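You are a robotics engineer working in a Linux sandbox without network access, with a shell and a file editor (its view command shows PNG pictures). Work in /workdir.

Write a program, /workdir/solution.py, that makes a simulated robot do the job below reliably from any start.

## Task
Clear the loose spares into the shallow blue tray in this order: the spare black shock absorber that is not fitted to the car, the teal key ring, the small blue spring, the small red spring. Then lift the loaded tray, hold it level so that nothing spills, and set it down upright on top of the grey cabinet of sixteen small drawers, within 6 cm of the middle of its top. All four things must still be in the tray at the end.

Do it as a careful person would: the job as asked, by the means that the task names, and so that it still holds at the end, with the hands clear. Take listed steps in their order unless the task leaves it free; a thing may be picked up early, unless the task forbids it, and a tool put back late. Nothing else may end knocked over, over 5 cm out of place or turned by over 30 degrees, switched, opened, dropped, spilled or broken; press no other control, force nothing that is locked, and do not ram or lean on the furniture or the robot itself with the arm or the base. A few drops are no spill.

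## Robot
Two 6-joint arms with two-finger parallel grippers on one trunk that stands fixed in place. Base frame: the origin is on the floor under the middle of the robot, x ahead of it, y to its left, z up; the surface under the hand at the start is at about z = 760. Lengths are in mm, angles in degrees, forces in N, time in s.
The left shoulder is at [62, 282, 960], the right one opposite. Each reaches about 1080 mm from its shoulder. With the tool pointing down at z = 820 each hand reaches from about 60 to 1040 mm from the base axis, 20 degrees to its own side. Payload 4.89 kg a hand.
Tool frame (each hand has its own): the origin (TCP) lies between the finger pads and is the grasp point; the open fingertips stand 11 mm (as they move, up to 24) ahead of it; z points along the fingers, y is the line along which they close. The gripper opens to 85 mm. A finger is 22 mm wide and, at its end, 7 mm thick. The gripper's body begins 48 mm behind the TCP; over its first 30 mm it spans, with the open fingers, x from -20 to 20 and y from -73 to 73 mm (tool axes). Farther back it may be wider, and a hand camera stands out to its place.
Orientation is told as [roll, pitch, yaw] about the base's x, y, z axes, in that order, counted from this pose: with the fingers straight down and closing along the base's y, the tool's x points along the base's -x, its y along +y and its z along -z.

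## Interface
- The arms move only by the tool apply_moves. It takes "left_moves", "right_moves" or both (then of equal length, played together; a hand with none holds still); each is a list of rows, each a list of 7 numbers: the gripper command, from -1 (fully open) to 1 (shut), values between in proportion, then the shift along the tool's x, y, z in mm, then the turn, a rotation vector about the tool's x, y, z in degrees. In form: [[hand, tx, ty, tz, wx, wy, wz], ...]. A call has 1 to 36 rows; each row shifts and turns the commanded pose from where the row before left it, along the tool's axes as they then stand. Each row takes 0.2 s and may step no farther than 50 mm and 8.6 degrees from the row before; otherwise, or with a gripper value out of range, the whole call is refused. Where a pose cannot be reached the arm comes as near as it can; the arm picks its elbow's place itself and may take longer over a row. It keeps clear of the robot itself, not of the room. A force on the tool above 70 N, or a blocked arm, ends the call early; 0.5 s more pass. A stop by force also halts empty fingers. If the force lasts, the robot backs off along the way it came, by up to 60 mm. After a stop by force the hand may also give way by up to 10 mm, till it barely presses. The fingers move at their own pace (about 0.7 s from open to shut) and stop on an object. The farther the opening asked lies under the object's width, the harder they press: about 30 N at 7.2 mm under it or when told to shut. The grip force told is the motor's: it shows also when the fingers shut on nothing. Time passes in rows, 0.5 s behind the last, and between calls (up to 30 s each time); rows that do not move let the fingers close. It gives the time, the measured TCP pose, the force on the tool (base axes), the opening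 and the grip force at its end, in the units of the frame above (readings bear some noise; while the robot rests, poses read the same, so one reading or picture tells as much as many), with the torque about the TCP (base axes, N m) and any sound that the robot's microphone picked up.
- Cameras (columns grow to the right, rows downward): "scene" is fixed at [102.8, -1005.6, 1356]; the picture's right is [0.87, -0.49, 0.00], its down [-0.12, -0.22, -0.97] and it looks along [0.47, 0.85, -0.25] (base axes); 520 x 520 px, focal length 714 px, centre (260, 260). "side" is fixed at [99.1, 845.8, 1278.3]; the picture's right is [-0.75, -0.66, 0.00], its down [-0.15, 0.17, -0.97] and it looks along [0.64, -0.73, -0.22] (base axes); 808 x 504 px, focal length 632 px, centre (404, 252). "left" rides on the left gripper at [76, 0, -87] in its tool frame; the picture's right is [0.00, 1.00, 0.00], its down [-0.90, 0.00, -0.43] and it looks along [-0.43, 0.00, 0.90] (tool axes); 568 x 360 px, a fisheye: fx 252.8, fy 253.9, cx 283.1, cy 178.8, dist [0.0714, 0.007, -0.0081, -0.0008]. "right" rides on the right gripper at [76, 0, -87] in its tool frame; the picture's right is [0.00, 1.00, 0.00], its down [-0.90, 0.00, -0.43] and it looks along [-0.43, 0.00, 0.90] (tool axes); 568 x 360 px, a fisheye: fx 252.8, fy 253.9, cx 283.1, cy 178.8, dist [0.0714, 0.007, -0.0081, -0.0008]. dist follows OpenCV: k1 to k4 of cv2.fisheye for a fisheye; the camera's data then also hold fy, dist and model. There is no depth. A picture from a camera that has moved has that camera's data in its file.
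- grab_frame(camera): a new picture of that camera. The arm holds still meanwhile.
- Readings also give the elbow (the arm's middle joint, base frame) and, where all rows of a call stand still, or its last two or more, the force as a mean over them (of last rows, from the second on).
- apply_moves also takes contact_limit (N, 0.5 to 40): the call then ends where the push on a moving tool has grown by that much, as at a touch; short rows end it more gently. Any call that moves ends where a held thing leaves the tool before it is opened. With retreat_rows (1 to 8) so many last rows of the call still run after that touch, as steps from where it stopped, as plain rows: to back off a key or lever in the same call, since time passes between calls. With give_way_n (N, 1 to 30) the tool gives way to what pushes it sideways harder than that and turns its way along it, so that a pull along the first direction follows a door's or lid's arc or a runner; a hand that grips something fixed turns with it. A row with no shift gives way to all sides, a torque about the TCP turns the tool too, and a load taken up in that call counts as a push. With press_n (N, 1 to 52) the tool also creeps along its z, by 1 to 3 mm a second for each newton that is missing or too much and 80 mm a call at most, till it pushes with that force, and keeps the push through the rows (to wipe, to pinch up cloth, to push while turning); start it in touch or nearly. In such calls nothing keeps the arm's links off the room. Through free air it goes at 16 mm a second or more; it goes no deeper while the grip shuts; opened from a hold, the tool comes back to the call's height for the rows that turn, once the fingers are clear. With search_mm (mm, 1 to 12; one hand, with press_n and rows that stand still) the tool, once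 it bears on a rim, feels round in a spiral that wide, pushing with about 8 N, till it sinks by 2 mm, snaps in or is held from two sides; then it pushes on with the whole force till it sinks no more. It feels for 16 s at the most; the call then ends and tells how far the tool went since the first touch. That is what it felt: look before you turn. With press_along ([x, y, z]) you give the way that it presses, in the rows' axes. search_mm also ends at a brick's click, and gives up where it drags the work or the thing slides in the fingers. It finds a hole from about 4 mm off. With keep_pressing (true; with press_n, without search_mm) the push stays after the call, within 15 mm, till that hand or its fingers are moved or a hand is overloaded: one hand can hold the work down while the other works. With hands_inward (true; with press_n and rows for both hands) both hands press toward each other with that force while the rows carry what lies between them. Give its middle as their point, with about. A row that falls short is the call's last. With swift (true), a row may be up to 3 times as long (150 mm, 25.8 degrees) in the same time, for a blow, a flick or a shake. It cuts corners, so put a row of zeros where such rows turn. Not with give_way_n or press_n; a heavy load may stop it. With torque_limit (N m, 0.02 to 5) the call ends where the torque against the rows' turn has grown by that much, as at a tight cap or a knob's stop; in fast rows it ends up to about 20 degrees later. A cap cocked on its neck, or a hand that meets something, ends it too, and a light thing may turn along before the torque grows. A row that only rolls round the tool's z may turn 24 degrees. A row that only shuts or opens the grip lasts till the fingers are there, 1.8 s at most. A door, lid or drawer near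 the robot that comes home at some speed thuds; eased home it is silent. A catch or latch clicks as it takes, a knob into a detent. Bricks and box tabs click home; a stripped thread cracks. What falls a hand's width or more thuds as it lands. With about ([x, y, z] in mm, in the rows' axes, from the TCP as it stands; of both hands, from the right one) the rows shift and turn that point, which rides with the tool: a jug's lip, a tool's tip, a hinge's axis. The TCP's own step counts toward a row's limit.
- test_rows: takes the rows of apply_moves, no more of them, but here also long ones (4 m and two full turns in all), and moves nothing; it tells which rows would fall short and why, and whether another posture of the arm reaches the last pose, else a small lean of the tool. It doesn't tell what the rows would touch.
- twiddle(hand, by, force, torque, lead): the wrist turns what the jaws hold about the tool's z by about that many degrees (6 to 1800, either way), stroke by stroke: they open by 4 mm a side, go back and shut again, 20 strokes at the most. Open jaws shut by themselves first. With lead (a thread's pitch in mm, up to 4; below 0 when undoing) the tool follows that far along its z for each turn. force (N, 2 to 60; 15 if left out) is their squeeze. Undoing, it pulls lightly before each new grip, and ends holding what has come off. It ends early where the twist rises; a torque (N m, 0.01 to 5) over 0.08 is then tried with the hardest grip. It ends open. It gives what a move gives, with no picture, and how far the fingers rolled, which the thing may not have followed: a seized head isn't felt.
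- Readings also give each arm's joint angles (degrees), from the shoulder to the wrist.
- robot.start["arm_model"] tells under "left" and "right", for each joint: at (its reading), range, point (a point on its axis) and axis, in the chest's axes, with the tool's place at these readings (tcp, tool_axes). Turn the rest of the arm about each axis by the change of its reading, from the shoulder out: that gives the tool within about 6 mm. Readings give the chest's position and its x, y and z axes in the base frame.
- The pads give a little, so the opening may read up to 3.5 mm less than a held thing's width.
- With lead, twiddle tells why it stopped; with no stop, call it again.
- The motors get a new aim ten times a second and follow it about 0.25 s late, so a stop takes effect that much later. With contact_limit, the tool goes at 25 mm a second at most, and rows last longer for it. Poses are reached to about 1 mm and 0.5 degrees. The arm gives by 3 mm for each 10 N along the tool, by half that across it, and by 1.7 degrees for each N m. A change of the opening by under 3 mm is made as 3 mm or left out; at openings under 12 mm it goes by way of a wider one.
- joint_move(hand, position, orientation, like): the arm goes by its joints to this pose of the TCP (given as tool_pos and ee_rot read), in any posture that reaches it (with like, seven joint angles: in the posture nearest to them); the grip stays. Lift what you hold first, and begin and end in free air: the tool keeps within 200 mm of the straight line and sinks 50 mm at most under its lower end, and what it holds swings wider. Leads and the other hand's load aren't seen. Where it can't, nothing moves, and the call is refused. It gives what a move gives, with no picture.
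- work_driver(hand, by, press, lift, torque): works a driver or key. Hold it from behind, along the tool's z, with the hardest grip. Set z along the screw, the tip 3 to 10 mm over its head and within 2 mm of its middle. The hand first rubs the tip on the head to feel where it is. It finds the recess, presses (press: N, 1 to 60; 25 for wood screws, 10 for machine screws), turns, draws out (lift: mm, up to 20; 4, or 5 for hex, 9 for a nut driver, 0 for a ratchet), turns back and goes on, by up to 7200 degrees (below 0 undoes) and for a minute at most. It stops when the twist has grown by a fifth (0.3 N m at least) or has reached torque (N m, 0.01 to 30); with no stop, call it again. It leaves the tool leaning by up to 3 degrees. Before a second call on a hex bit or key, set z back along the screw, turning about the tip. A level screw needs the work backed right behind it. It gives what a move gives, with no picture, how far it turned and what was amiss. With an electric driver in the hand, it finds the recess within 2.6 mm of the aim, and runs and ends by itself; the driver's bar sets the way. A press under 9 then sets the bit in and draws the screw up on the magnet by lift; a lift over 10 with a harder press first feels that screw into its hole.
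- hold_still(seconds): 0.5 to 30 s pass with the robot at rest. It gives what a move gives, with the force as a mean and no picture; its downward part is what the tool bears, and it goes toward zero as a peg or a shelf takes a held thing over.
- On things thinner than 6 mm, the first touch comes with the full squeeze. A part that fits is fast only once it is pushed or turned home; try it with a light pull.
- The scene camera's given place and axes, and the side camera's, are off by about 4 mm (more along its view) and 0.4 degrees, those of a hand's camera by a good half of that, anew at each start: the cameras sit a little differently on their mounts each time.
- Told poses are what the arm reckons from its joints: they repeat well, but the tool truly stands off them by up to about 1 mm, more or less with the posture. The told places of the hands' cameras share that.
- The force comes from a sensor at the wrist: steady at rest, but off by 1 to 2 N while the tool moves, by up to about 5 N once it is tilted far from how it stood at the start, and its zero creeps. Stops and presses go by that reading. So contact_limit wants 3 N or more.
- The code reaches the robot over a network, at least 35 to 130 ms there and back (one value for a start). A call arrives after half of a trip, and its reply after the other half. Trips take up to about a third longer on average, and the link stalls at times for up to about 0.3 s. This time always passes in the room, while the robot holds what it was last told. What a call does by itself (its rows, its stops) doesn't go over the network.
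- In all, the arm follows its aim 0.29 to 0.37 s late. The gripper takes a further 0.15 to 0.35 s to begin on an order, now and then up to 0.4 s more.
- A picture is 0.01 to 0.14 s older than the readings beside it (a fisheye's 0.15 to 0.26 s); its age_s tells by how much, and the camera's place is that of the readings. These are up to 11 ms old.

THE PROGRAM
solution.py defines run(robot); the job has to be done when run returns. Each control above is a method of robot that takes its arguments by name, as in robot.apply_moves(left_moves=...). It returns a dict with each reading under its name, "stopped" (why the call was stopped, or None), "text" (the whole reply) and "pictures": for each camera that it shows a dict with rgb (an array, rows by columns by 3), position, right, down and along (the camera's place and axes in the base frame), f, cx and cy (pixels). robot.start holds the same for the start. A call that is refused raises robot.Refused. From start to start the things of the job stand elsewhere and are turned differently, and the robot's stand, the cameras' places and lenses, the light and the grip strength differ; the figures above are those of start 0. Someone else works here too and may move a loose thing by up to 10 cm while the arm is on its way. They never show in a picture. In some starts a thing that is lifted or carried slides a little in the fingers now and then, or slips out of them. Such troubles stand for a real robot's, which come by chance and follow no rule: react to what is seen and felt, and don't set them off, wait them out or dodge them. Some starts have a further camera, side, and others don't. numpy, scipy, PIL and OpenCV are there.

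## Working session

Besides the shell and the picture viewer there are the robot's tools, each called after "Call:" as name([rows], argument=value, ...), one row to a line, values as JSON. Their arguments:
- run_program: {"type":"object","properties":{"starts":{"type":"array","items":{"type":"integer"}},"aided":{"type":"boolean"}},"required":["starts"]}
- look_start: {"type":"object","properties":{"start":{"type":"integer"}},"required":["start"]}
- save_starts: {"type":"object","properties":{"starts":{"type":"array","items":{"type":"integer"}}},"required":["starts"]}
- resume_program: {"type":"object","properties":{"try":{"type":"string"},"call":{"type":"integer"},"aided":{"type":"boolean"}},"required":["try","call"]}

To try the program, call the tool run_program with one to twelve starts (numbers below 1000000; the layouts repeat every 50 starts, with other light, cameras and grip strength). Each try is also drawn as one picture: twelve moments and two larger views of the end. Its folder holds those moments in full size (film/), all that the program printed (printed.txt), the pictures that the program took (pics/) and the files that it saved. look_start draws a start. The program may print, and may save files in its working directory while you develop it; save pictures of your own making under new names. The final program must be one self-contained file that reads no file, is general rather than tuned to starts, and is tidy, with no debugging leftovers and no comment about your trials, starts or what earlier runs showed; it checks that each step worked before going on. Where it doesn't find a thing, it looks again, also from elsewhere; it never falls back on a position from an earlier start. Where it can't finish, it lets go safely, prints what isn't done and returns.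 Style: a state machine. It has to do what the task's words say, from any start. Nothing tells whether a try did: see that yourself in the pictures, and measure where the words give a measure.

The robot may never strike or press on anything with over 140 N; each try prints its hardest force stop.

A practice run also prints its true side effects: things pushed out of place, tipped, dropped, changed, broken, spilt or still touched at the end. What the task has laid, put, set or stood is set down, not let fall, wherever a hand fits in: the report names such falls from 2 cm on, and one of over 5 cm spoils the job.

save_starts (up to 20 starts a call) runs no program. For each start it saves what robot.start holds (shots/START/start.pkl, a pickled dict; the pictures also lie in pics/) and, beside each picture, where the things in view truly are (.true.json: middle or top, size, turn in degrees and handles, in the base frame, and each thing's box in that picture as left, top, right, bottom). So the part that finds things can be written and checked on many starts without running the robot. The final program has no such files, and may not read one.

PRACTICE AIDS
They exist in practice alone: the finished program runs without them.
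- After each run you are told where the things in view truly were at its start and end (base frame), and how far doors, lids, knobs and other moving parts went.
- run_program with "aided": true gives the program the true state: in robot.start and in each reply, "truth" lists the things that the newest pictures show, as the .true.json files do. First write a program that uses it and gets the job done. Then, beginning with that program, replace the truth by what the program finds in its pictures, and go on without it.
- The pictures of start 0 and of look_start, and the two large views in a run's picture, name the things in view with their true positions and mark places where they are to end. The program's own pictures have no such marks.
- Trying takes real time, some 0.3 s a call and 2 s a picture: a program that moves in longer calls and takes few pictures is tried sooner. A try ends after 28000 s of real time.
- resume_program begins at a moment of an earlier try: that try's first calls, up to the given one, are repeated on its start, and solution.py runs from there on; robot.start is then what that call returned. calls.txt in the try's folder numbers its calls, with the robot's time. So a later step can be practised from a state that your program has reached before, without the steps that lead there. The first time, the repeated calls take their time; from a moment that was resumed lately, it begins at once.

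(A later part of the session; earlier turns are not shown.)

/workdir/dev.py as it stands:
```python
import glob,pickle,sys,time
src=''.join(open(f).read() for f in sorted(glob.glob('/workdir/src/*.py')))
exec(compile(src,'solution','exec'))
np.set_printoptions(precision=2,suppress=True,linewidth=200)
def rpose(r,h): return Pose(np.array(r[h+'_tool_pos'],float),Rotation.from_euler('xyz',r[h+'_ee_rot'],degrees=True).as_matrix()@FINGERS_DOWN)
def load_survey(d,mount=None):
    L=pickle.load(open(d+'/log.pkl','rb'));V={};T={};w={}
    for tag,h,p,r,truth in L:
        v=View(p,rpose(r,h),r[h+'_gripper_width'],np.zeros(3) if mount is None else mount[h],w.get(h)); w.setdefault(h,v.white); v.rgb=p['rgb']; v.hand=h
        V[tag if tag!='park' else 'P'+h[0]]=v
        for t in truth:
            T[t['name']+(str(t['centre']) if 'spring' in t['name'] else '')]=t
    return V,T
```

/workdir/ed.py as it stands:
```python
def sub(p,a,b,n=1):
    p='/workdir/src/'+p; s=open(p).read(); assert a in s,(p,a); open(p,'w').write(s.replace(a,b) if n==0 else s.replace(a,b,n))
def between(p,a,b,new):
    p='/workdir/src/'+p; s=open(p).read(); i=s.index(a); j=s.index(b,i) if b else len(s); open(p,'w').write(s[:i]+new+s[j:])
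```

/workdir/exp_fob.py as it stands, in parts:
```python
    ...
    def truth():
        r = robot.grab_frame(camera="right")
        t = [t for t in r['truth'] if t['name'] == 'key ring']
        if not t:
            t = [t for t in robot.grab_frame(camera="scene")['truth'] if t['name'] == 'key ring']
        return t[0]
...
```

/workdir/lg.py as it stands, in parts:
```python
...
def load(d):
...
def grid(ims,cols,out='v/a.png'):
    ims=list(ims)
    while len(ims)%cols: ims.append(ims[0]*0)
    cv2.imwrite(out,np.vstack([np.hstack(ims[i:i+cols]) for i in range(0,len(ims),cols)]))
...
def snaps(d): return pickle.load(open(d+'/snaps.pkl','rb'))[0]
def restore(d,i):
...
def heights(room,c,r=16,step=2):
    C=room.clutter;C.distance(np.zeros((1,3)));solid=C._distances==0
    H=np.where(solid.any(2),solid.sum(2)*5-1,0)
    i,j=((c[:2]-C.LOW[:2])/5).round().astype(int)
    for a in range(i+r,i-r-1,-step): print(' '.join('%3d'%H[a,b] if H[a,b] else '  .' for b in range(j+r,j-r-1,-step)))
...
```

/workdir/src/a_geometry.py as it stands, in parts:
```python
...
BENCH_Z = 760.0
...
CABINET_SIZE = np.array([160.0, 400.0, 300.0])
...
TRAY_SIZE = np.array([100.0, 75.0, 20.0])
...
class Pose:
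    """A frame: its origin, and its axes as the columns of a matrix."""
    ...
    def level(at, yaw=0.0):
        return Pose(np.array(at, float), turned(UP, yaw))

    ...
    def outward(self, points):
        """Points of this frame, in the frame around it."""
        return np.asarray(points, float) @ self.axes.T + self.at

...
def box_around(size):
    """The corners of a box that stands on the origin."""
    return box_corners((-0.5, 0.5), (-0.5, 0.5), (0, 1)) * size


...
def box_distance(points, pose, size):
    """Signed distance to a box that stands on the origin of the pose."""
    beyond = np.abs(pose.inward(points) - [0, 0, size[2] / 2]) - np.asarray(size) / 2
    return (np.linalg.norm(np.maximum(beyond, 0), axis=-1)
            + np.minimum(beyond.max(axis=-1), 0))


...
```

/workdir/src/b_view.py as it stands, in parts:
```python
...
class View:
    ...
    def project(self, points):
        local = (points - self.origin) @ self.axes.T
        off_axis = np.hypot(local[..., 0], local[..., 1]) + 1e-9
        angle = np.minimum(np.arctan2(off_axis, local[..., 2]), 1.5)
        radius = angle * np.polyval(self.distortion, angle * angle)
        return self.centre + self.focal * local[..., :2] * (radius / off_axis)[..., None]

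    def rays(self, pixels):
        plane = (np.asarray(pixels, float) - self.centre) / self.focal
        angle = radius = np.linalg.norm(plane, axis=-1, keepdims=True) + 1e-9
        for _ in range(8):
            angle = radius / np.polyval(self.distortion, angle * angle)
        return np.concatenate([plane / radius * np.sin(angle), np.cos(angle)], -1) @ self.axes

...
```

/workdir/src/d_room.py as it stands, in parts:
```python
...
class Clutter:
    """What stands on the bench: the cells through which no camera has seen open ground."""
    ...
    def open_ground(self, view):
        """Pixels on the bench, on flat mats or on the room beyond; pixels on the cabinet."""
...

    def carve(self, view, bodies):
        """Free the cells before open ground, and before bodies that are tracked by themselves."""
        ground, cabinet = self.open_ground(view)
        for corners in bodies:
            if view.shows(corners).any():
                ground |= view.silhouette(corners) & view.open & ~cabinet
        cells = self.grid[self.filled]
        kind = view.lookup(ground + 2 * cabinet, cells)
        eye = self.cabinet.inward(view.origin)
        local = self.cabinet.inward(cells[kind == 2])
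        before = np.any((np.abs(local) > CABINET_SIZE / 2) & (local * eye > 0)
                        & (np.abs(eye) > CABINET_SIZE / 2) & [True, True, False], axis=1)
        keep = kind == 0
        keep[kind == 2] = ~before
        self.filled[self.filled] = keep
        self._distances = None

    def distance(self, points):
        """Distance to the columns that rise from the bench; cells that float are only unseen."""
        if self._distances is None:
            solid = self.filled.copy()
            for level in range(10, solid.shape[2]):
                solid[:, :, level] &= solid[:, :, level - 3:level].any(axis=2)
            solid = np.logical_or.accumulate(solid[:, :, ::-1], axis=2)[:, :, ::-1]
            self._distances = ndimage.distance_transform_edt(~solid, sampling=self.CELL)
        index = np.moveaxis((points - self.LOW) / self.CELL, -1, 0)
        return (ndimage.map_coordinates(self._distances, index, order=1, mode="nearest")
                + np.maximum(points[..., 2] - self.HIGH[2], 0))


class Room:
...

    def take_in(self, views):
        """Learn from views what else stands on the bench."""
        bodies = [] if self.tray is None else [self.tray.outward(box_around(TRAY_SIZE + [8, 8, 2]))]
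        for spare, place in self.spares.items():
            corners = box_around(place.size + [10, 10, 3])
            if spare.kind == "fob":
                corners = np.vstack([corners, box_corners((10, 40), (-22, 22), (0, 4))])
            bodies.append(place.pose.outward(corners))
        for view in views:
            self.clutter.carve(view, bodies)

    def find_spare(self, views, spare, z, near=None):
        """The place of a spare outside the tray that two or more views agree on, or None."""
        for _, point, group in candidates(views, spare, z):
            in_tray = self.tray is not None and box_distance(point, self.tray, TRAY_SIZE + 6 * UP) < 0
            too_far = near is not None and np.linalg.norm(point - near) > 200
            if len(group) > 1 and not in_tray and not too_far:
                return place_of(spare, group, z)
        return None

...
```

View /workdir/v/a.png

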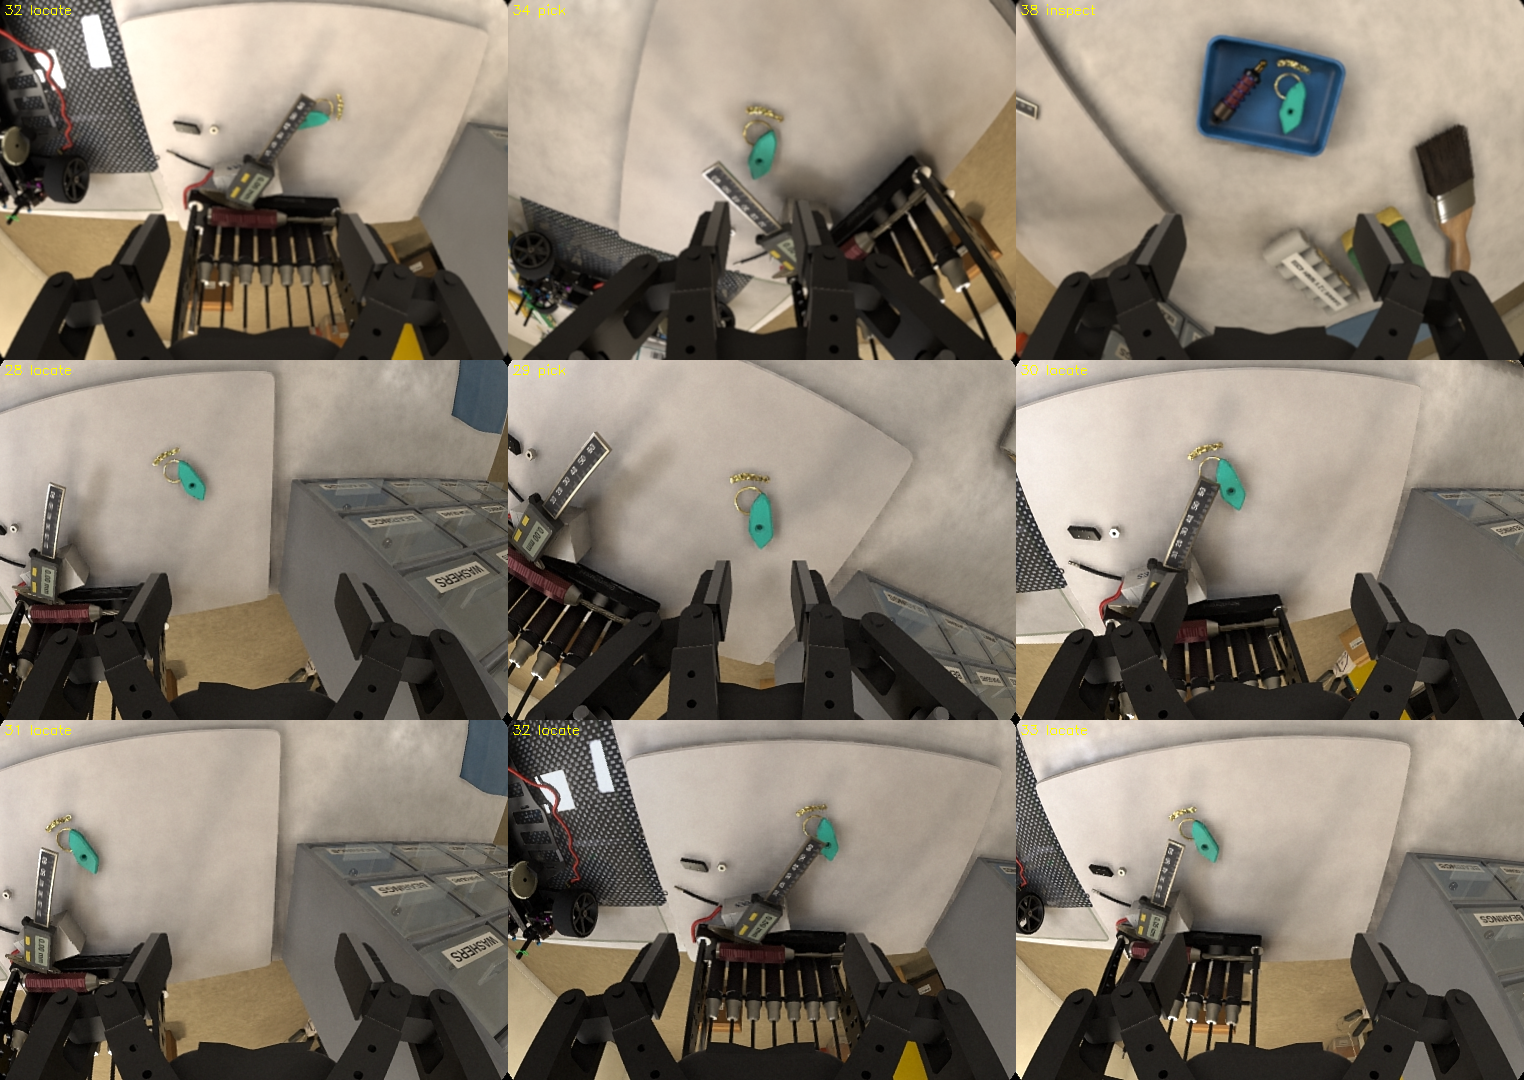

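```bash
cd /workdir && python - <<'E'
from lg import *
d='runs/013_start1'; V=load(d)
print({k for v in V for k in v.truth})
# triangulate beam end and root from pictures 32, 34
def tri(obs):
    A=np.zeros((3,3));b=np.zeros(3)
    for v,px in obs:
        r=v.rays(np.array(px,float)); P=np.eye(3)-np.outer(r,r); A+=P;b+=P@v.origin
    return np.linalg.solve(A,b)
print('beam end',tri([(V[32],(311+30,98)),(V[34],(712-508+30,168))]))
S=snaps(d); i=[k for k,s in enumerate(S) if s['tag']=='pick'][2]; job=restore(d,i); C=job.room.clutter
c=np.array([910,-160]); heights(job.room,c,r=14,step=1)
print()
H=np.where(C.filled[:,:,:26].any(2),(26-np.argmax(C.filled[:,:,25::-1],axis=2))*5-1,0)
ii,j=((c[:2]-C.LOW[:2])/5).round().astype(int)
for a in range(ii+14,ii-15,-1): print(' '.join('%3d'%H[a,b] if H[a,b] else '  .' for b in range(j+14,j-15,-1)))
E
```

```text
{'body clip', 'upper wheel nuts drawer', 'lower screws drawer', 'upper screws drawer', 'M3 washer', 'carbon fibre sheet', 'upper springs drawer', 'front right car wheel', 'paint brush', 'silicone wire offcut', 'upper bearings drawer', 'car work stand', 'lower spur gears drawer', 'lower wheel nuts drawer', 'drive pins drawer', 'M4 washer', 'left steering hub', 'lower washers drawer', 'hex driver', 'small sealed box', 'servo lead', 'shocks drawer', 'servo plug', 'upper washers drawer', 'wire spool', 'key ring', '10 mm ball bearing', 'battery pack', '34 mm spur gear', 'digital caliper', '12.4 mm ball bearing', 'aerial nut', 'rear right car wheel', '32 mm spur gear', 'shock absorber', 'spur gear', 'rear suspension arm', 'front suspension arm', 'upper spur gears drawer', 'wire connector', 'plastic pit board', 'front left car wheel', 'nut driver', 'tinned wire offcut', 'small parts cabinet top', 'wheel hex spacer', 'model car chassis',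 'right steering hub', 'lower bearings drawer', 'shock spring', 'pit towel', '27-tooth pinion gear', 'wheel nut', 'tool stand', 'sponge', 'parts tray', 'small retaining clip'}
beam end [ 876.76 -142.88  804.1 ]
  .   .   .   .   .   . 114 114 114 119  74  69  79 114 114 114 114 114 114 109 109 114 109 114  79  79 109 114  79
  .   .   .   .   .   .   . 114 119 119  74  74  74 119 114 114 114 114 114 114 114 114 114  84  84 114 114  84  74
  .   .   .   .   .   .   .   .   . 124 119  79  79  79 119 119 119 119 114 114 114 119 114  84 114 114  89  79  64
  .   .   .   .   .   .   .   .   .   .   .   . 124  84  84 119 119 119 119 119 119 119  89  89 119  94  84  69  69
  .   .   .   .   .   .   .   .   .   .   .   . 124  84  84  89 119 124 124 119 124  94  94 119 119  89  79  69  29
  .   .   .   .   .   .   .   .   .   .   .   .   .   .  24  89  94 124 124 124 124 124 124 124  94  89  74   .  24
  .   .   .   .   .   .   .   .   .   .   .   .   .  14  24  94  94  94 129 124 124 129 119  99  94  79  44   .  29
  .   .   .   .   .   .   .   .   .   .   .   .   .   .  24  44 129  94  99 104 129 124 104  99  79  49  39   .  29
  .   .   .   .   .   .   .   .   .   .   .   .   .   .  29  39  49  99  99 104 129 109 104  89  54  44   .   .   .
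  .   .   .   .   .   .   .   .   .   .   .   .   .   .  34  39  44  54 104 104 109 104  99  59  49  44   .   .   .
  .   .   .   .   .   .   .   .   .   .   .   .   .   .  34  39  44  49  59 109 109   .   .   .  49   .   .   .   .
  .   .   .   .   .   .   .   .   .   .   .   .   .   .  39  44  49  49  54  64   .   .   .   .   .   .   .   .   9
  .   .   .   .   .   .   .   .   .   .   .   .   .   .  39  44  49   .   .   .   .   .   .   .   .   .   .  14  14
  .   .   .   .   .   .   .   .   .   .   .   .   .   .  44  44   .   .   .   .   .   .   .   .   .   .  19  19  24
  .   .   .   .   .   .   .   .   .   .   .   .   .   .  44  49   .   .   .   .   .   .   .   .   .   .   .  29  29
  .   .   .   .   .   .   .   .   .   .   .   .   .   .  44   .   .   .   .   .   .   .   .   .   .   .   .   .  34
  .   .   .   .   .   .   .   .   .   .   .   .   .   .   .   .   .   .   .   .   .   .   .   .   .   .   .   .   .
  .   .   .   .   .   .   .   .   .   .   .   .   .   .   .   .   .   .   .   .   .   .   .   .   .   .   .   .   .
  .   .   .   .   .   .   .   .   .   .   .   .   .   .   .   .   .   .   .   .   .   .   .   .   .   .   .   .   .
  .   .   .   .   .   .   .   .   .   .   .   .   .   .   .   .   .   .   .   .   .   .   .   .   .   .   .   .   .
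  .   .   .   .   .   .   .   .   .   .   .   .   .   .   .   .   .   .   .   .   .   .   .   .   .   .   .   .   .
  .   .   .   .   .   .   .   .   .   .   .   .   .   .   .   .   .   .   .   .   .   .   .   .   .   .   .   .   .
  .   .   .   .   .   .   .   .   .   .   .   .   .   .   .   .   .   .   .   .   .   .   .   .   .   .   .   .   .
  .   .   .   .   .   .   .   .   .   .   .   .   .   .   .   .   .   .   .   .   .   .   .   .   .   .   .   .   .
  .   .   .   .   .   .   .   .   .   .   .   .   .   .   .   .   .   .   .   .   .   .   .   .   .   .   .   .   .
  .   .   .   .   .   .   .   .   .   .   .   .   .   .   .   .   .   .   .   .   .   .   .   .   .   .   .   .   .
  .   .   .   .   .   .   .   .   .   .   .   .   .   .   .   .   .   .   .   .   .   .   .   .   .   .   .   .   .
  .   .   .   .   .   .   .   .   .   .   .   .   .   .   .   .   .   .   .   .   .   .   .   .   .   .   .   .   .
  .   .   .   .   .   .   .   .   .   .   .   .   .   .   .   .   .   .   .   .   .   .   .   .   .   .   .   .   .

  .   .   . 119 119 114 114 114 114 119 114 114 114 114 114 114 114 114 114 109 109 114 109 114 109 109 109 114 109
  .   .   . 119 124 119 114 114 119 119 119 114 119 119 114 114 114 114 114 114 114 114 114 114 114 114 114 114  74
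  .   .   .   . 124 119 119 119 124 124 119 119 119 119 119 119 119 119 114 114 114 119 114 114 114 114  89  79  64
  .   .   .   . 114 119 119 119 124 124 124 124 124 124 119 119 119 119 119 119 119 119 119 119 119 119  84  69  69
  .   .   .   .   . 124 124 129 129 129 129 124 124 124 124 124 119 124 124 119 124 124 119 119 119  89  79  69  69
  .   .   .   .   . 109 124 129 129 129 129 129 129 129 124 124 124 124 124 124 124 124 124 124 124  89  74  74  74
  .   .   .   .   .  94 129 129 129 129 129 129 129 129 129 124 129 129 129 124 124 129 119  99  94  79  74  74  69
  .   .   .   .   .   . 129 129 129 129 129 129 129 129 129 129 129 129 129 129 129 124 104  99  79  79  79  74  69
  .   .   .   .   .   . 104 129 129 129 129 129 129 129 129 129 129 129 129 129 129 109 104  89  84  84  79  74   .
  .   .   .   .   .   .   . 129 129 129 129 129 129 129 129 129 129 129 129 129 109 104  99  89  84  84  79   .   .
  .   .   .   .   .   .   . 109 129 129 129 129 129 129 129 129 109 119 129 129 109 109  89  89  89  84   .   .   .
  .   .   .   .   .   .   .   . 129 129 129 129 129 129 129 129  49 129 129 109 109  94  94  94   .   .   .   .   9
  .   .   .   .   .   .   .   .   . 129 129 129 129 129 129  44  49 129 119 119  99  99   .   .   .   .   .  69  14
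  .   .   .   .   .   .   .   .   .   .   . 129 129 129 129 129   .   .   . 109   .   .   .   .  89   .  74  69  24
  .   .   .   .   .   .   .   .   .   .   .   . 129 129 129 129   .   .   .   .   . 104   .  94   .   .   .  29  29
  .   .   .   .   .   .   .   .   .   .   .   .   . 129 129 129 129   .   .   .   .   .   .   .   .   .   .   .  34
  .   .   .   .   .   .   .   .   .   .   .   .   .   .   . 129 129   .   .   .   .   .   .   .   .   .   .   .   .
  .   .   .   .   .   .   .   .   .   .   .   .   .   .   .   .   .   .   .   .   .   .   .   .   .   .   .   .   .
  .   .   .   .   .   .   .   .   .   .   .   .   .   .   .   .   .   .   .   .   .   .   .   .   .   .   .   .   .
  .   .   .   .   .   .   .   .   .   .   .   .   .   .   .   .   .   .   .   .   .   .   .   .   .   .   .   .   .
  .   .   .   .   .   .   .   .   .   .   .   .   .   .   .   .   .   .   .   .   .   .   .   .   .   .   .   .   .
  .   .   .   .   .   .   .   .   .   .   .   .   .   .   .   .   .   .   .   .   .   .   .   .   .   .   .   .   .
  .   .   .   .   .   .   .   .   .   .   .   .   .   .   .   .   .   .   .   .   .   .   .   .   .   .   .   .   .
  .   .   .   .   .   .   .   .   .   .   .   .   .   .   .   .   .   .   .   .   .   .   .   .   .   .   .   .   .
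  .   .   .   .   .   .   .   .   .   .   .   .   .   .   .   .   .   .   .   .   .   .   .   .   .   .   .   .   .
  .   .   .   .   .   .   .   .   .   .   .   .   .   .   .   .   .   .   .   .   .   .   .   .   .   .   .   .   .
  .   .   .   .   .   .   .   .   .   .   .   .   .   .   .   .   .   .   .   .   .   .   .   .   .   .   .   .   .
  .   .   .   .   .   .   .   .   .   .   .   .   .   .   .   .   .   .   .   .   .   .   .   .   .   .   .   .   .
  .   .   .   .   .   .   .   .   .   .   .   .   .   .   .   .   .   .   .   .   .   .   .   .   .   .   .   .   .
```

```bash
cd /workdir && python - <<'E'
from lg import *
for d in ('runs/013_start1','runs/013_start13'):
    V=load(d); last={}
    for i,v in enumerate(V):
        for n in ('digital caliper','small sealed box','wire connector','servo plug'):
            for t in v.truth.get(n,[]):
                k=str(t.get('centre'))+str(t.get('yaw'))
                if k not in last: print(d[-7:],i,v.e['state'],t)
                last[k]=1
E
python lg.py runs/013_start1 "[6,7,11,12]" 2 2 "(100,0,470,260)"
```

```text
_start1 6 scan_bench {'name': 'digital caliper', 'centre': [934.0, -187.0, 805.0], 'size': [100.0, 126.0, 13.0], 'yaw': -90.0, 'tilt': 0, 'foot_top_z': [798.0, 811.0]}
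_start1 11 scan_bench {'name': 'small sealed box', 'centre': [969.0, -189.0, 786.0], 'size': [69.0, 49.0, 25.0], 'yaw': -90.0, 'tilt': 0, 'foot_top_z': [773.0, 798.0]}
_start1 11 scan_bench {'name': 'wire connector', 'centre': [916.0, -246.0, 776.0], 'size': [25.0, 14.0, 6.0], 'yaw': -90.0, 'tilt': 0, 'foot_top_z': [773.0, 779.0]}
_start1 20 locate {'name': 'servo plug', 'centre': [942.0, -412.0, 766.0], 'size': [16.0, 13.0, 3.0], 'yaw': -90.0, 'tilt': 0, 'foot_top_z': [765.0, 768.0]}
_start1 35 put {'name': 'digital caliper', 'centre': [887.0, -196.0, 782.0], 'size': [100.0, 126.0, 13.0], 'yaw': -118.0, 'tilt': 4, 'foot_top_z': [770.0, 794.0]}
_start1 35 put {'name': 'wire connector', 'centre': [865.0, -241.0, 776.0], 'size': [25.0, 14.0, 6.0], 'yaw': -146.0, 'tilt': 0, 'foot_top_z': [773.0, 779.0]}
start13 11 scan_bench {'name': 'digital caliper', 'centre': [934.0, -237.0, 805.0], 'size': [100.0, 126.0, 13.0], 'yaw': -90.0, 'tilt': 0, 'foot_top_z': [798.0, 811.0]}
start13 11 scan_bench {'name': 'small sealed box', 'centre': [969.0, -239.0, 786.0], 'size': [69.0, 49.0, 25.0], 'yaw': -90.0, 'tilt': 0, 'foot_top_z': [773.0, 798.0]}
start13 11 scan_bench {'name': 'wire connector', 'centre': [916.0, -296.0, 776.0], 'size': [25.0, 14.0, 6.0], 'yaw': -90.0, 'tilt': 0, 'foot_top_z': [773.0, 779.0]}
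start13 38 put {'name': 'digital caliper', 'centre': [885.0, -249.0, 782.0], 'size': [100.0, 126.0, 13.0], 'yaw': -115.0, 'tilt': 4, 'foot_top_z': [770.0, 794.0]}
start13 38 put {'name': 'wire connector', 'centre': [872.0, -288.0, 776.0], 'size': [25.0, 14.0, 6.0], 'yaw': -172.0, 'tilt': 0, 'foot_top_z': [773.0, 779.0]}
```

View /workdir/v/a.png

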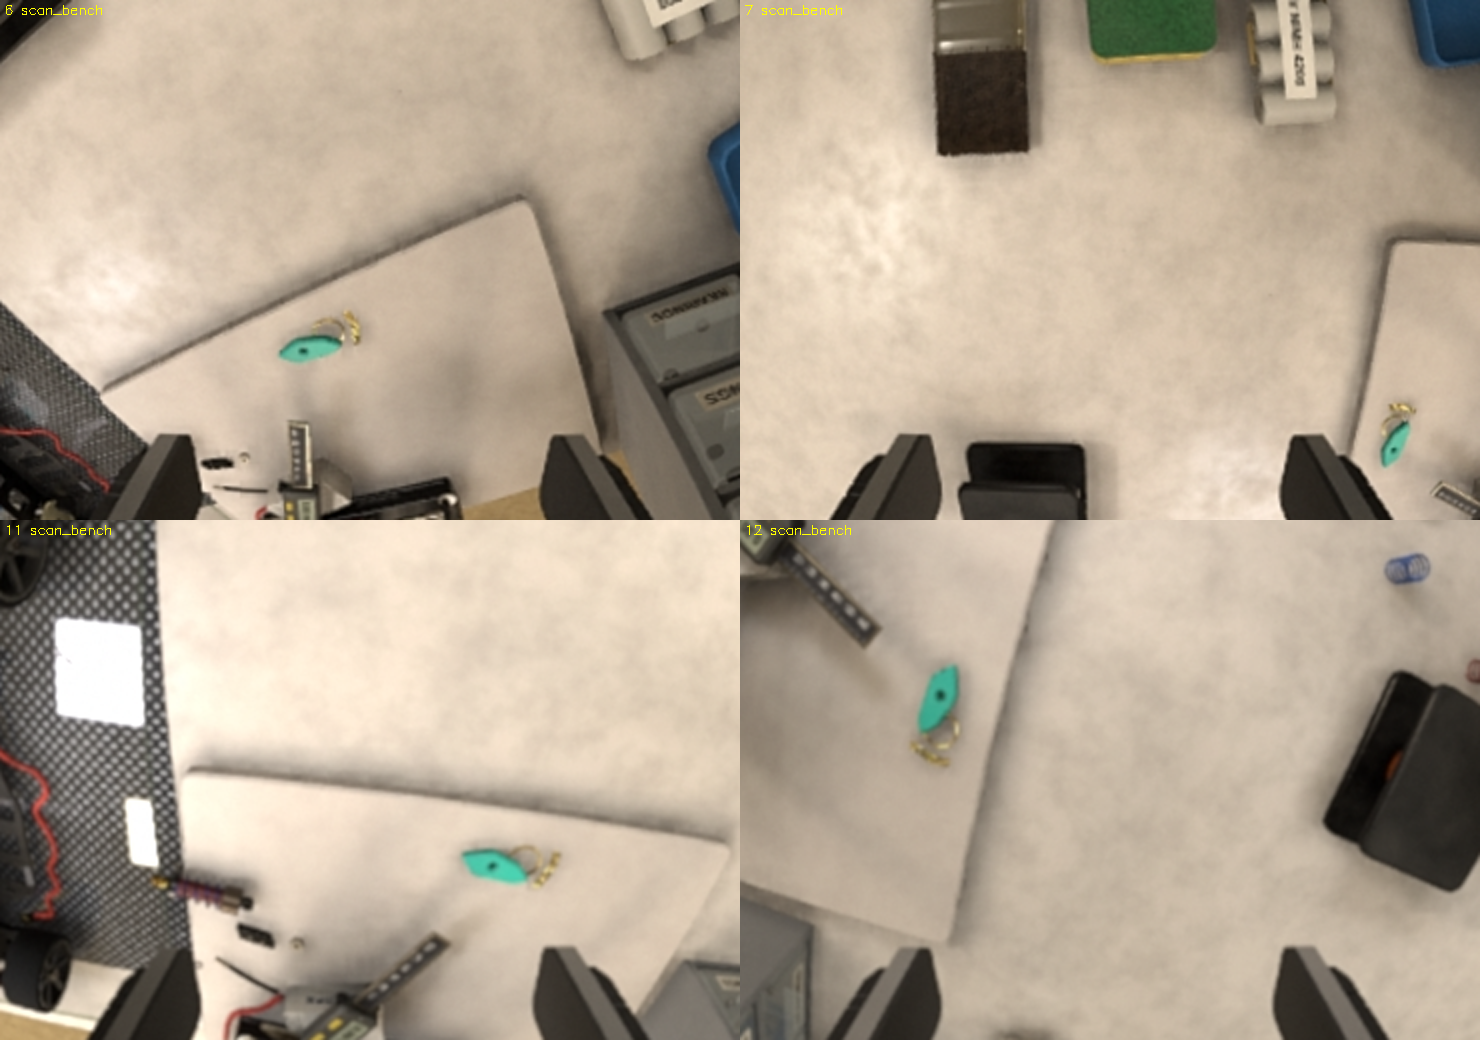

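```bash
cd /workdir && cat > t12.py <<'E'
from lg import *
d=sys.argv[1]; V=load(d); job=restore(d,2); C=Clutter(job.room.cabinet); ims=[]
c=np.array(eval(sys.argv[3]),float); R=int(sys.argv[4]) if len(sys.argv)>4 else 60
for i in eval(sys.argv[2]):
    v=V[i]; g,cab=C.open_ground(v); im=np.ascontiguousarray(v.rgb[...,::-1]).copy()
    im[g]=(im[g]*0.6+np.array([0,100,0])).astype(np.uint8); im[~v.open]//=3
    x,y=v.project(c).round().astype(int); im=np.pad(im,((400,400),(400,400),(0,0)))[y+400-R:y+400+R,x+400-R:x+400+R]
    im=cv2.resize(im,(300,300),interpolation=cv2.INTER_NEAREST); cv2.putText(im,str(i),(4,14),0,0.5,(0,255,255),1); ims.append(im)
grid(ims,5)
E
python t12.py runs/013_start1 "[2,3,6,7,8,9,11,12,13,20,21,27,28,30,32]" "(895,-155,804)"
```

```text
(no output)
```

View /workdir/v/a.png

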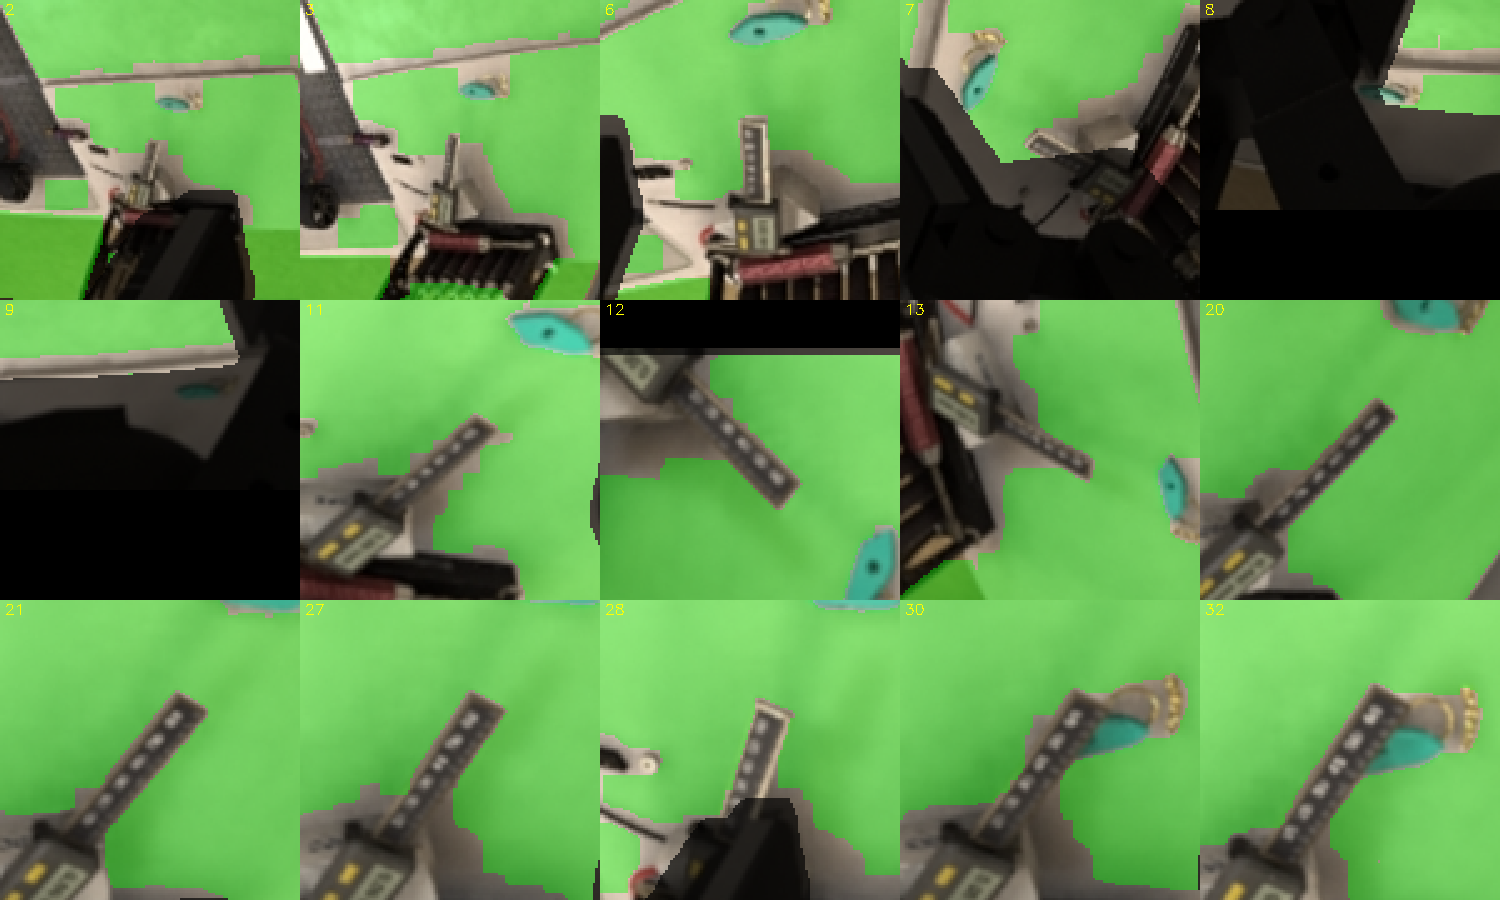

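```bash
cd /workdir && python - <<'E'
from ed import *
between('d_room.py','    def carve(','        cells = self.grid','''    def carve(self, view):
        """Free the cells that lie before open ground, or before the cabinet."""
        ground, cabinet = self.open_ground(view)
''')
sub('d_room.py','''    def distance(self, points):''','''    def forget(self, pose, size):
        """Free the cells of a thing that is tracked by itself."""
        self.filled[self.filled] = box_distance(self.grid[self.filled], pose, size) > 0
        self._distances = None

    def distance(self, points):''')
between('d_room.py','    def take_in(','    def find_spare','''    def take_in(self, views):
        """Learn from views what else stands on the bench."""
        for view in views:
            self.clutter.carve(view)
        if self.tray is not None:
            self.clutter.forget(self.tray, TRAY_SIZE + [12, 12, 60])
        for spare, place in self.spares.items():
            pose = Pose.level([*place.pose.at[:2], BENCH_Z], place.pose.yaw)
            top = place.pose.at[2] + place.size[2] - BENCH_Z
            self.clutter.forget(pose, (*place.size[:2] + 14, top + 12))
            if spare.kind == "fob":
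                self.clutter.forget(pose @ Pose.level([20, 0, 0]), (40, 50, top + 8))

''')
E
cat > t13.py <<'E'
from lg import *
def rebuild(d,upto,V=None):
    V=V or load(d); S=snaps(d); job=restore(d,upto); r=job.room; r.clutter=Clutter(r.cabinet); done=0
    for k in range(len(S)):
        if k>upto: break
        if S[k]['filled'] is None or S[k]['n']<=done: continue
        vs=[v for v in V[done:S[k]['n']] if v.e['state'] in('find_cabinet','scan_bench','locate')]; done=S[k]['n']
        if vs:
            j=restore(d,k).room; j.clutter=r.clutter; j.take_in(vs)
    return job
def hmap(room,c,R=90,sc=3):
    C=room.clutter;C.distance(np.zeros((1,3)));solid=C._distances==0
    H=np.pad(np.where(solid.any(2),solid.sum(2)*5-1,0),50); i,j=((c[:2]-C.LOW[:2])/5).round().astype(int)+50; n=R//5
    h=H[i-n:i+n+1,j-n:j+n+1][::-1,::-1]; im=cv2.applyColorMap(np.clip(h*2.5,0,255).astype(np.uint8),cv2.COLORMAP_JET); im[h==0]=255
    im=cv2.resize(im,None,fx=5*sc,fy=5*sc,interpolation=cv2.INTER_NEAREST); o=C.LOW[:2]+(np.array([i,j])-50+n+0.5)*5
    P=lambda p:(int((o[1]-p[1])*sc),int((o[0]-p[0])*sc))
    for s,p in room.spares.items(): cv2.polylines(im,[np.array([P(q) for q in p.pose.outward(box_around(p.size))[[0,2,6,4]]])],True,(0,0,0),1)
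    for pose,size in ((room.tray,TRAY_SIZE),(room.cabinet,CABINET_SIZE)):
        if pose: cv2.polylines(im,[np.array([P(q) for q in pose.outward(box_around(size))[[0,2,6,4]]])],True,(0,0,0),1)
    return im,P
if __name__=='__main__':
  ims=[]
  for d,dy in (('runs/013_start1',0),('runs/013_start13',-50)):
    S=snaps(d); picks=[k for k,s in enumerate(S) if s['tag']=='pick']; V=load(d)
    for job in (restore(d,picks[0]),restore(d,picks[2]),rebuild(d,picks[2],V)):
        im,P=hmap(job.room,np.array([900,-170+dy])); cv2.line(im,P((877,-143+dy)),P((925,-182+dy)),(0,0,255),1); ims.append(im)
  grid(ims,3)
E
python t13.py
```

```text
(no output)
```

View /workdir/v/a.png

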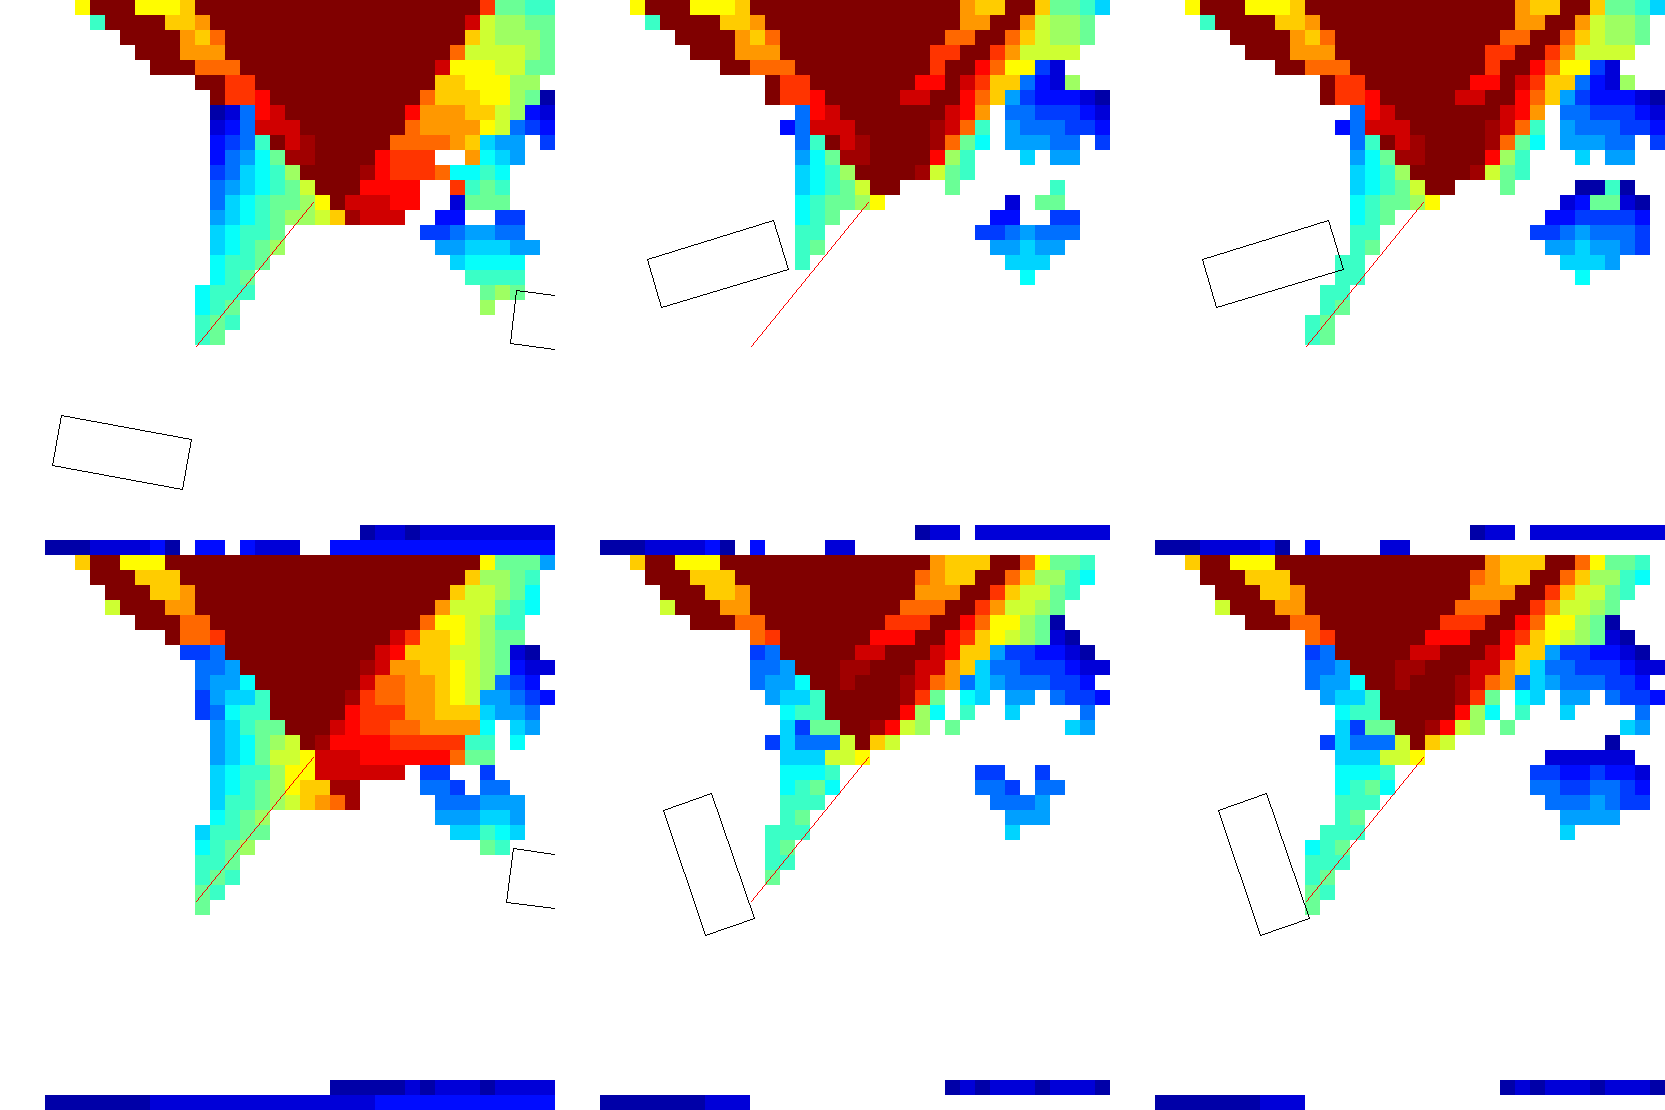

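```bash
cd /workdir && for s in 0 6 17; do echo "--- $s"; grep -B3 -A12 "does not show" runs/013_start$s/log.txt | grep -E "look|noted|!!" | cut -c1-150 | head -7; done; echo; grep -B7 -A14 "held thing left" runs/013_start17/log.txt | grep -v "^== ch" | cut -c1-200; for s in 0 1 2 4 5 6 13 17; do grep -B1 "== pick shock" runs/013_start$s/log.txt | head -1 | cut -d'|' -f2; done; grep -h -B1 "== pick [br]" runs/013_*/log.txt | grep noted | cut -d'|' -f2 | cut -c10-26 | tr '\n' ' '
```

```text
--- 0
   #98 look 33 l shock spr [794.0 133.0 772.0] -18
  !! pick the blue spring does not show under the hand
   #101 look 34 l 
   #103 look 35 l 
  noted blue spring [795.6 131.3 760.0] yaw 0.0 tilt 0.0 [14.0 14.0 24.0] |true-est [-1.6 1.7 0.0] yaw -18 tilt 0
   #105 look 36 l 
--- 6
   #103 look 37 r shock spr [471.0 27.0 772.0] -131
  !! pick the red spring does not show under the hand
   #107 look 38 l shock spr [456.0 27.0 772.0] -130
   #109 look 39 l 
  noted red spring [455.9 26.5 760.0] yaw 0.0 tilt 0.0 [14.0 14.0 24.0] |true-est [0.1 0.5 0.0] yaw -130 tilt 0
--- 17
   #96 look 35 r key ring [922.0 46.0 777.0] -9
  !! pick the key ring does not show under the hand
   #99 look 36 r 
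   #101 look 37 r 
  noted key ring [916.2 46.7 771.2] yaw -18.7 tilt 0.0 [44.0 17.0 7.0] |true-est [5.8 -0.7 2.3] yaw -9 tilt 0
   #103 look 38 r 

  noted tray [845.6 186.8 760.0] yaw 109.1 tilt 0.0 |true-est [-0.6 0.2 0.0] yaw -71 tilt 0
   #38 apply l n1 t92 [810.5 177.8 792.3] [0.0 -19.9 -71.0] w 2.9 32.9 F [-0.2 -0.5 -0.4] 
   #39 apply l n8 t94 [794.3 177.8 817.5] [0.0 -19.9 -71.0] w 2.9 32.9 F [-0.3 -0.7 -1.1] 
== set_tray  cpu 26
   #40 look 17 l parts tra [829.0 187.0 795.0] -71
  held tray yaw 109 true-est [-0.4 0.2 -0.2] yaw -71 tilt 0
  in hand [829.8 186.9 784.3] yaw 109.4 tilt 1.0 true-est [-0.7 0.3 0.7] yaw -71 tilt 0
   #41 apply l n29 t96 [722.6 177.8 882.8] [0.2 -20.0 -71.0] w 0.0 27.4 F [-0.2 -0.4 -0.8] stopped in row 6 (left hand): the held thing left the tool; the commanded pose is now the measured one
  !! lose_load the tray is not in the hand
  noted tray [758.2 186.9 760.0] yaw 109.5 tilt 0.0 |true-est [70.8 0.1 25.0] yaw -71 tilt 0
== recover  cpu 26
   #42 apply l n1 t98 [722.3 177.8 882.8] [0.1 -19.9 -71.0] w 20.0 0.1 F [0.0 -0.6 -0.3] 
   #43 apply l n1 t99 [722.3 177.8 882.8] [0.1 -19.9 -71.0] w 85.1 0.1 F [-0.1 -0.5 -0.4] 
== inspect  cpu 26
   #44 apply l n7 t102 [783.2 143.6 875.1] [0.1 -0.1 -60.0] w 85.1 0.0 F [-0.1 0.2 0.0] 
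   #45 look 18 l parts tra [799.0 185.0 770.0] -86
   #46 apply l n5 t104 [808.6 167.3 885.4] [0.2 -15.9 -59.9] w 85.1 0.0 F [0.0 -1.1 -1.1] 
   #47 look 19 l 
  noted tray [799.9 184.0 760.0] yaw 93.8 tilt 0.0 |true-est [-0.9 1.0 0.0] yaw -86 tilt 0
== shift_tray shock absorber cpu 26
--
   #106 apply l n1 t235 [379.1 379.8 1198.7] [0.1 0.0 0.0] w 37.3 0.0 F [0.4 -0.1 0.2] 
   #107 apply r n20 t240 [378.9 -380.5 1195.6] [0.3 -0.3 -0.2] w 84.8 0.0 F [0.2 0.5 -0.1] 
   #108 apply l n26 t246 [905.7 45.6 849.2] [3.9 -23.8 1.4] w 37.3 0.0 F [-0.6 -2.2 0.5] 
   #109 look 40 l 
   #110 apply l n35 t252 [907.4 43.7 800.2] [4.3 -24.0 1.2] w 37.3 0.1 F [-0.7 -2.2 0.4] stopped in row 25 (left hand): the force on the tool changed by as much as was asked; the commanded pose now l
  lower goal [906.5 43.9 799.5] yaw 1 pitch 24 roll -4 above 0.7
   #111 apply l n1 t253 [904.0 44.1 802.1] [4.3 -24.1 1.2] w 37.3 0.0 F [-0.5 -2.2 -0.1] 
   #112 apply l n1 t255 [903.7 43.6 805.6] [4.3 -24.1 1.2] w 0.0 26.9 F [-0.4 -2.6 1.1] stopped in row 1 (left hand): the held thing left the tool; the commanded pose is now the measured one
  !! lose_load the key ring is not in the hand
  noted key ring [914.3 44.4 760.0] yaw 1.4 tilt 0.0 [44.0 17.0 7.0] |true-est [7.7 1.6 13.5] yaw -9 tilt 0
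== recover key ring cpu 54
   #113 apply l n1 t256 [903.7 43.6 805.6] [4.3 -24.1 1.2] w 20.0 0.0 F [-0.4 -2.2 0.3] 
   #114 apply l n7 t258 [903.7 43.6 855.6] [4.3 -24.1 1.2] w 20.0 0.2 F [-0.1 -2.4 -0.1] 
   #115 apply l n1 t260 [903.7 43.6 855.5] [4.3 -24.1 1.2] w 85.1 0.1 F [-0.3 -2.4 -0.5] 
== locate key ring cpu 55
   #116 apply l n19 t266 [379.3 379.3 1199.1] [-0.1 -0.3 -0.1] w 85.1 0.0 F [-0.1 -0.4 -0.1] 
   #117 apply r n20 t271 [920.2 -15.1 889.0] [0.1 -23.8 30.0] w 84.8 0.1 F [1.1 0.0 -0.2] 
   #118 look 41 r key ring [926.0 61.0 777.0] -1
   #119 apply r n5 t273 [866.8 80.2 889.9] [0.0 -24.0 29.9] w 84.8 0.1 F [0.5 -0.3 -0.2] 
   #120 look 42 r 
  noted key ring [922.3 60.4 770.8] yaw -10.4 tilt 0.0 [44.0 17.0 7.0] |true-est [3.7 0.6 2.7] yaw -1 tilt 0
true-est [2.4 0.2 -3.0] yaw -90 tilt 0
true-est [1.0 1.5 -0.6] yaw -90 tilt 0
true-est [0.7 1.2 0.4] yaw -90 tilt 0
true-est [-0.5 2.4 0.1] yaw -90 tilt 0
true-est [2.9 -1.5 -3.0] yaw -90 tilt 0
true-est [0.7 -0.2 -0.1] yaw -90 tilt 0
true-est [2.2 0.2 -2.2] yaw -90 tilt 0
true-est [2.0 -0.5 -2.4] yaw -90 tilt 0
[-1.7 0.6 0.0] ya [-0.9 1.3 0.0] ya [-1.3 1.4 0.0] ya [-1.1 2.1 0.0] ya [-1.0 0.5 0.0] ya [-1.4 0.9 0.0] ya [-0.4 0.2 0.0] ya [-1.2 0.5 0.0] ya [-1.0 0.6 0.0] ya [-0.5 0.9 0.0] ya [-0.2 -0.2 0.0] y [-0.2 -0.2 0.0] y [-0.3 0.3 0.0] ya [-0.1 0.4 0.0] ya [-0.3 -0.9 0.0] y [-0.4 -0.2 0.0] y [-0.5 -0.7 0.0] y [0.8 0.5 0.0] yaw [0.6 0.2 0.0] yaw 
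```

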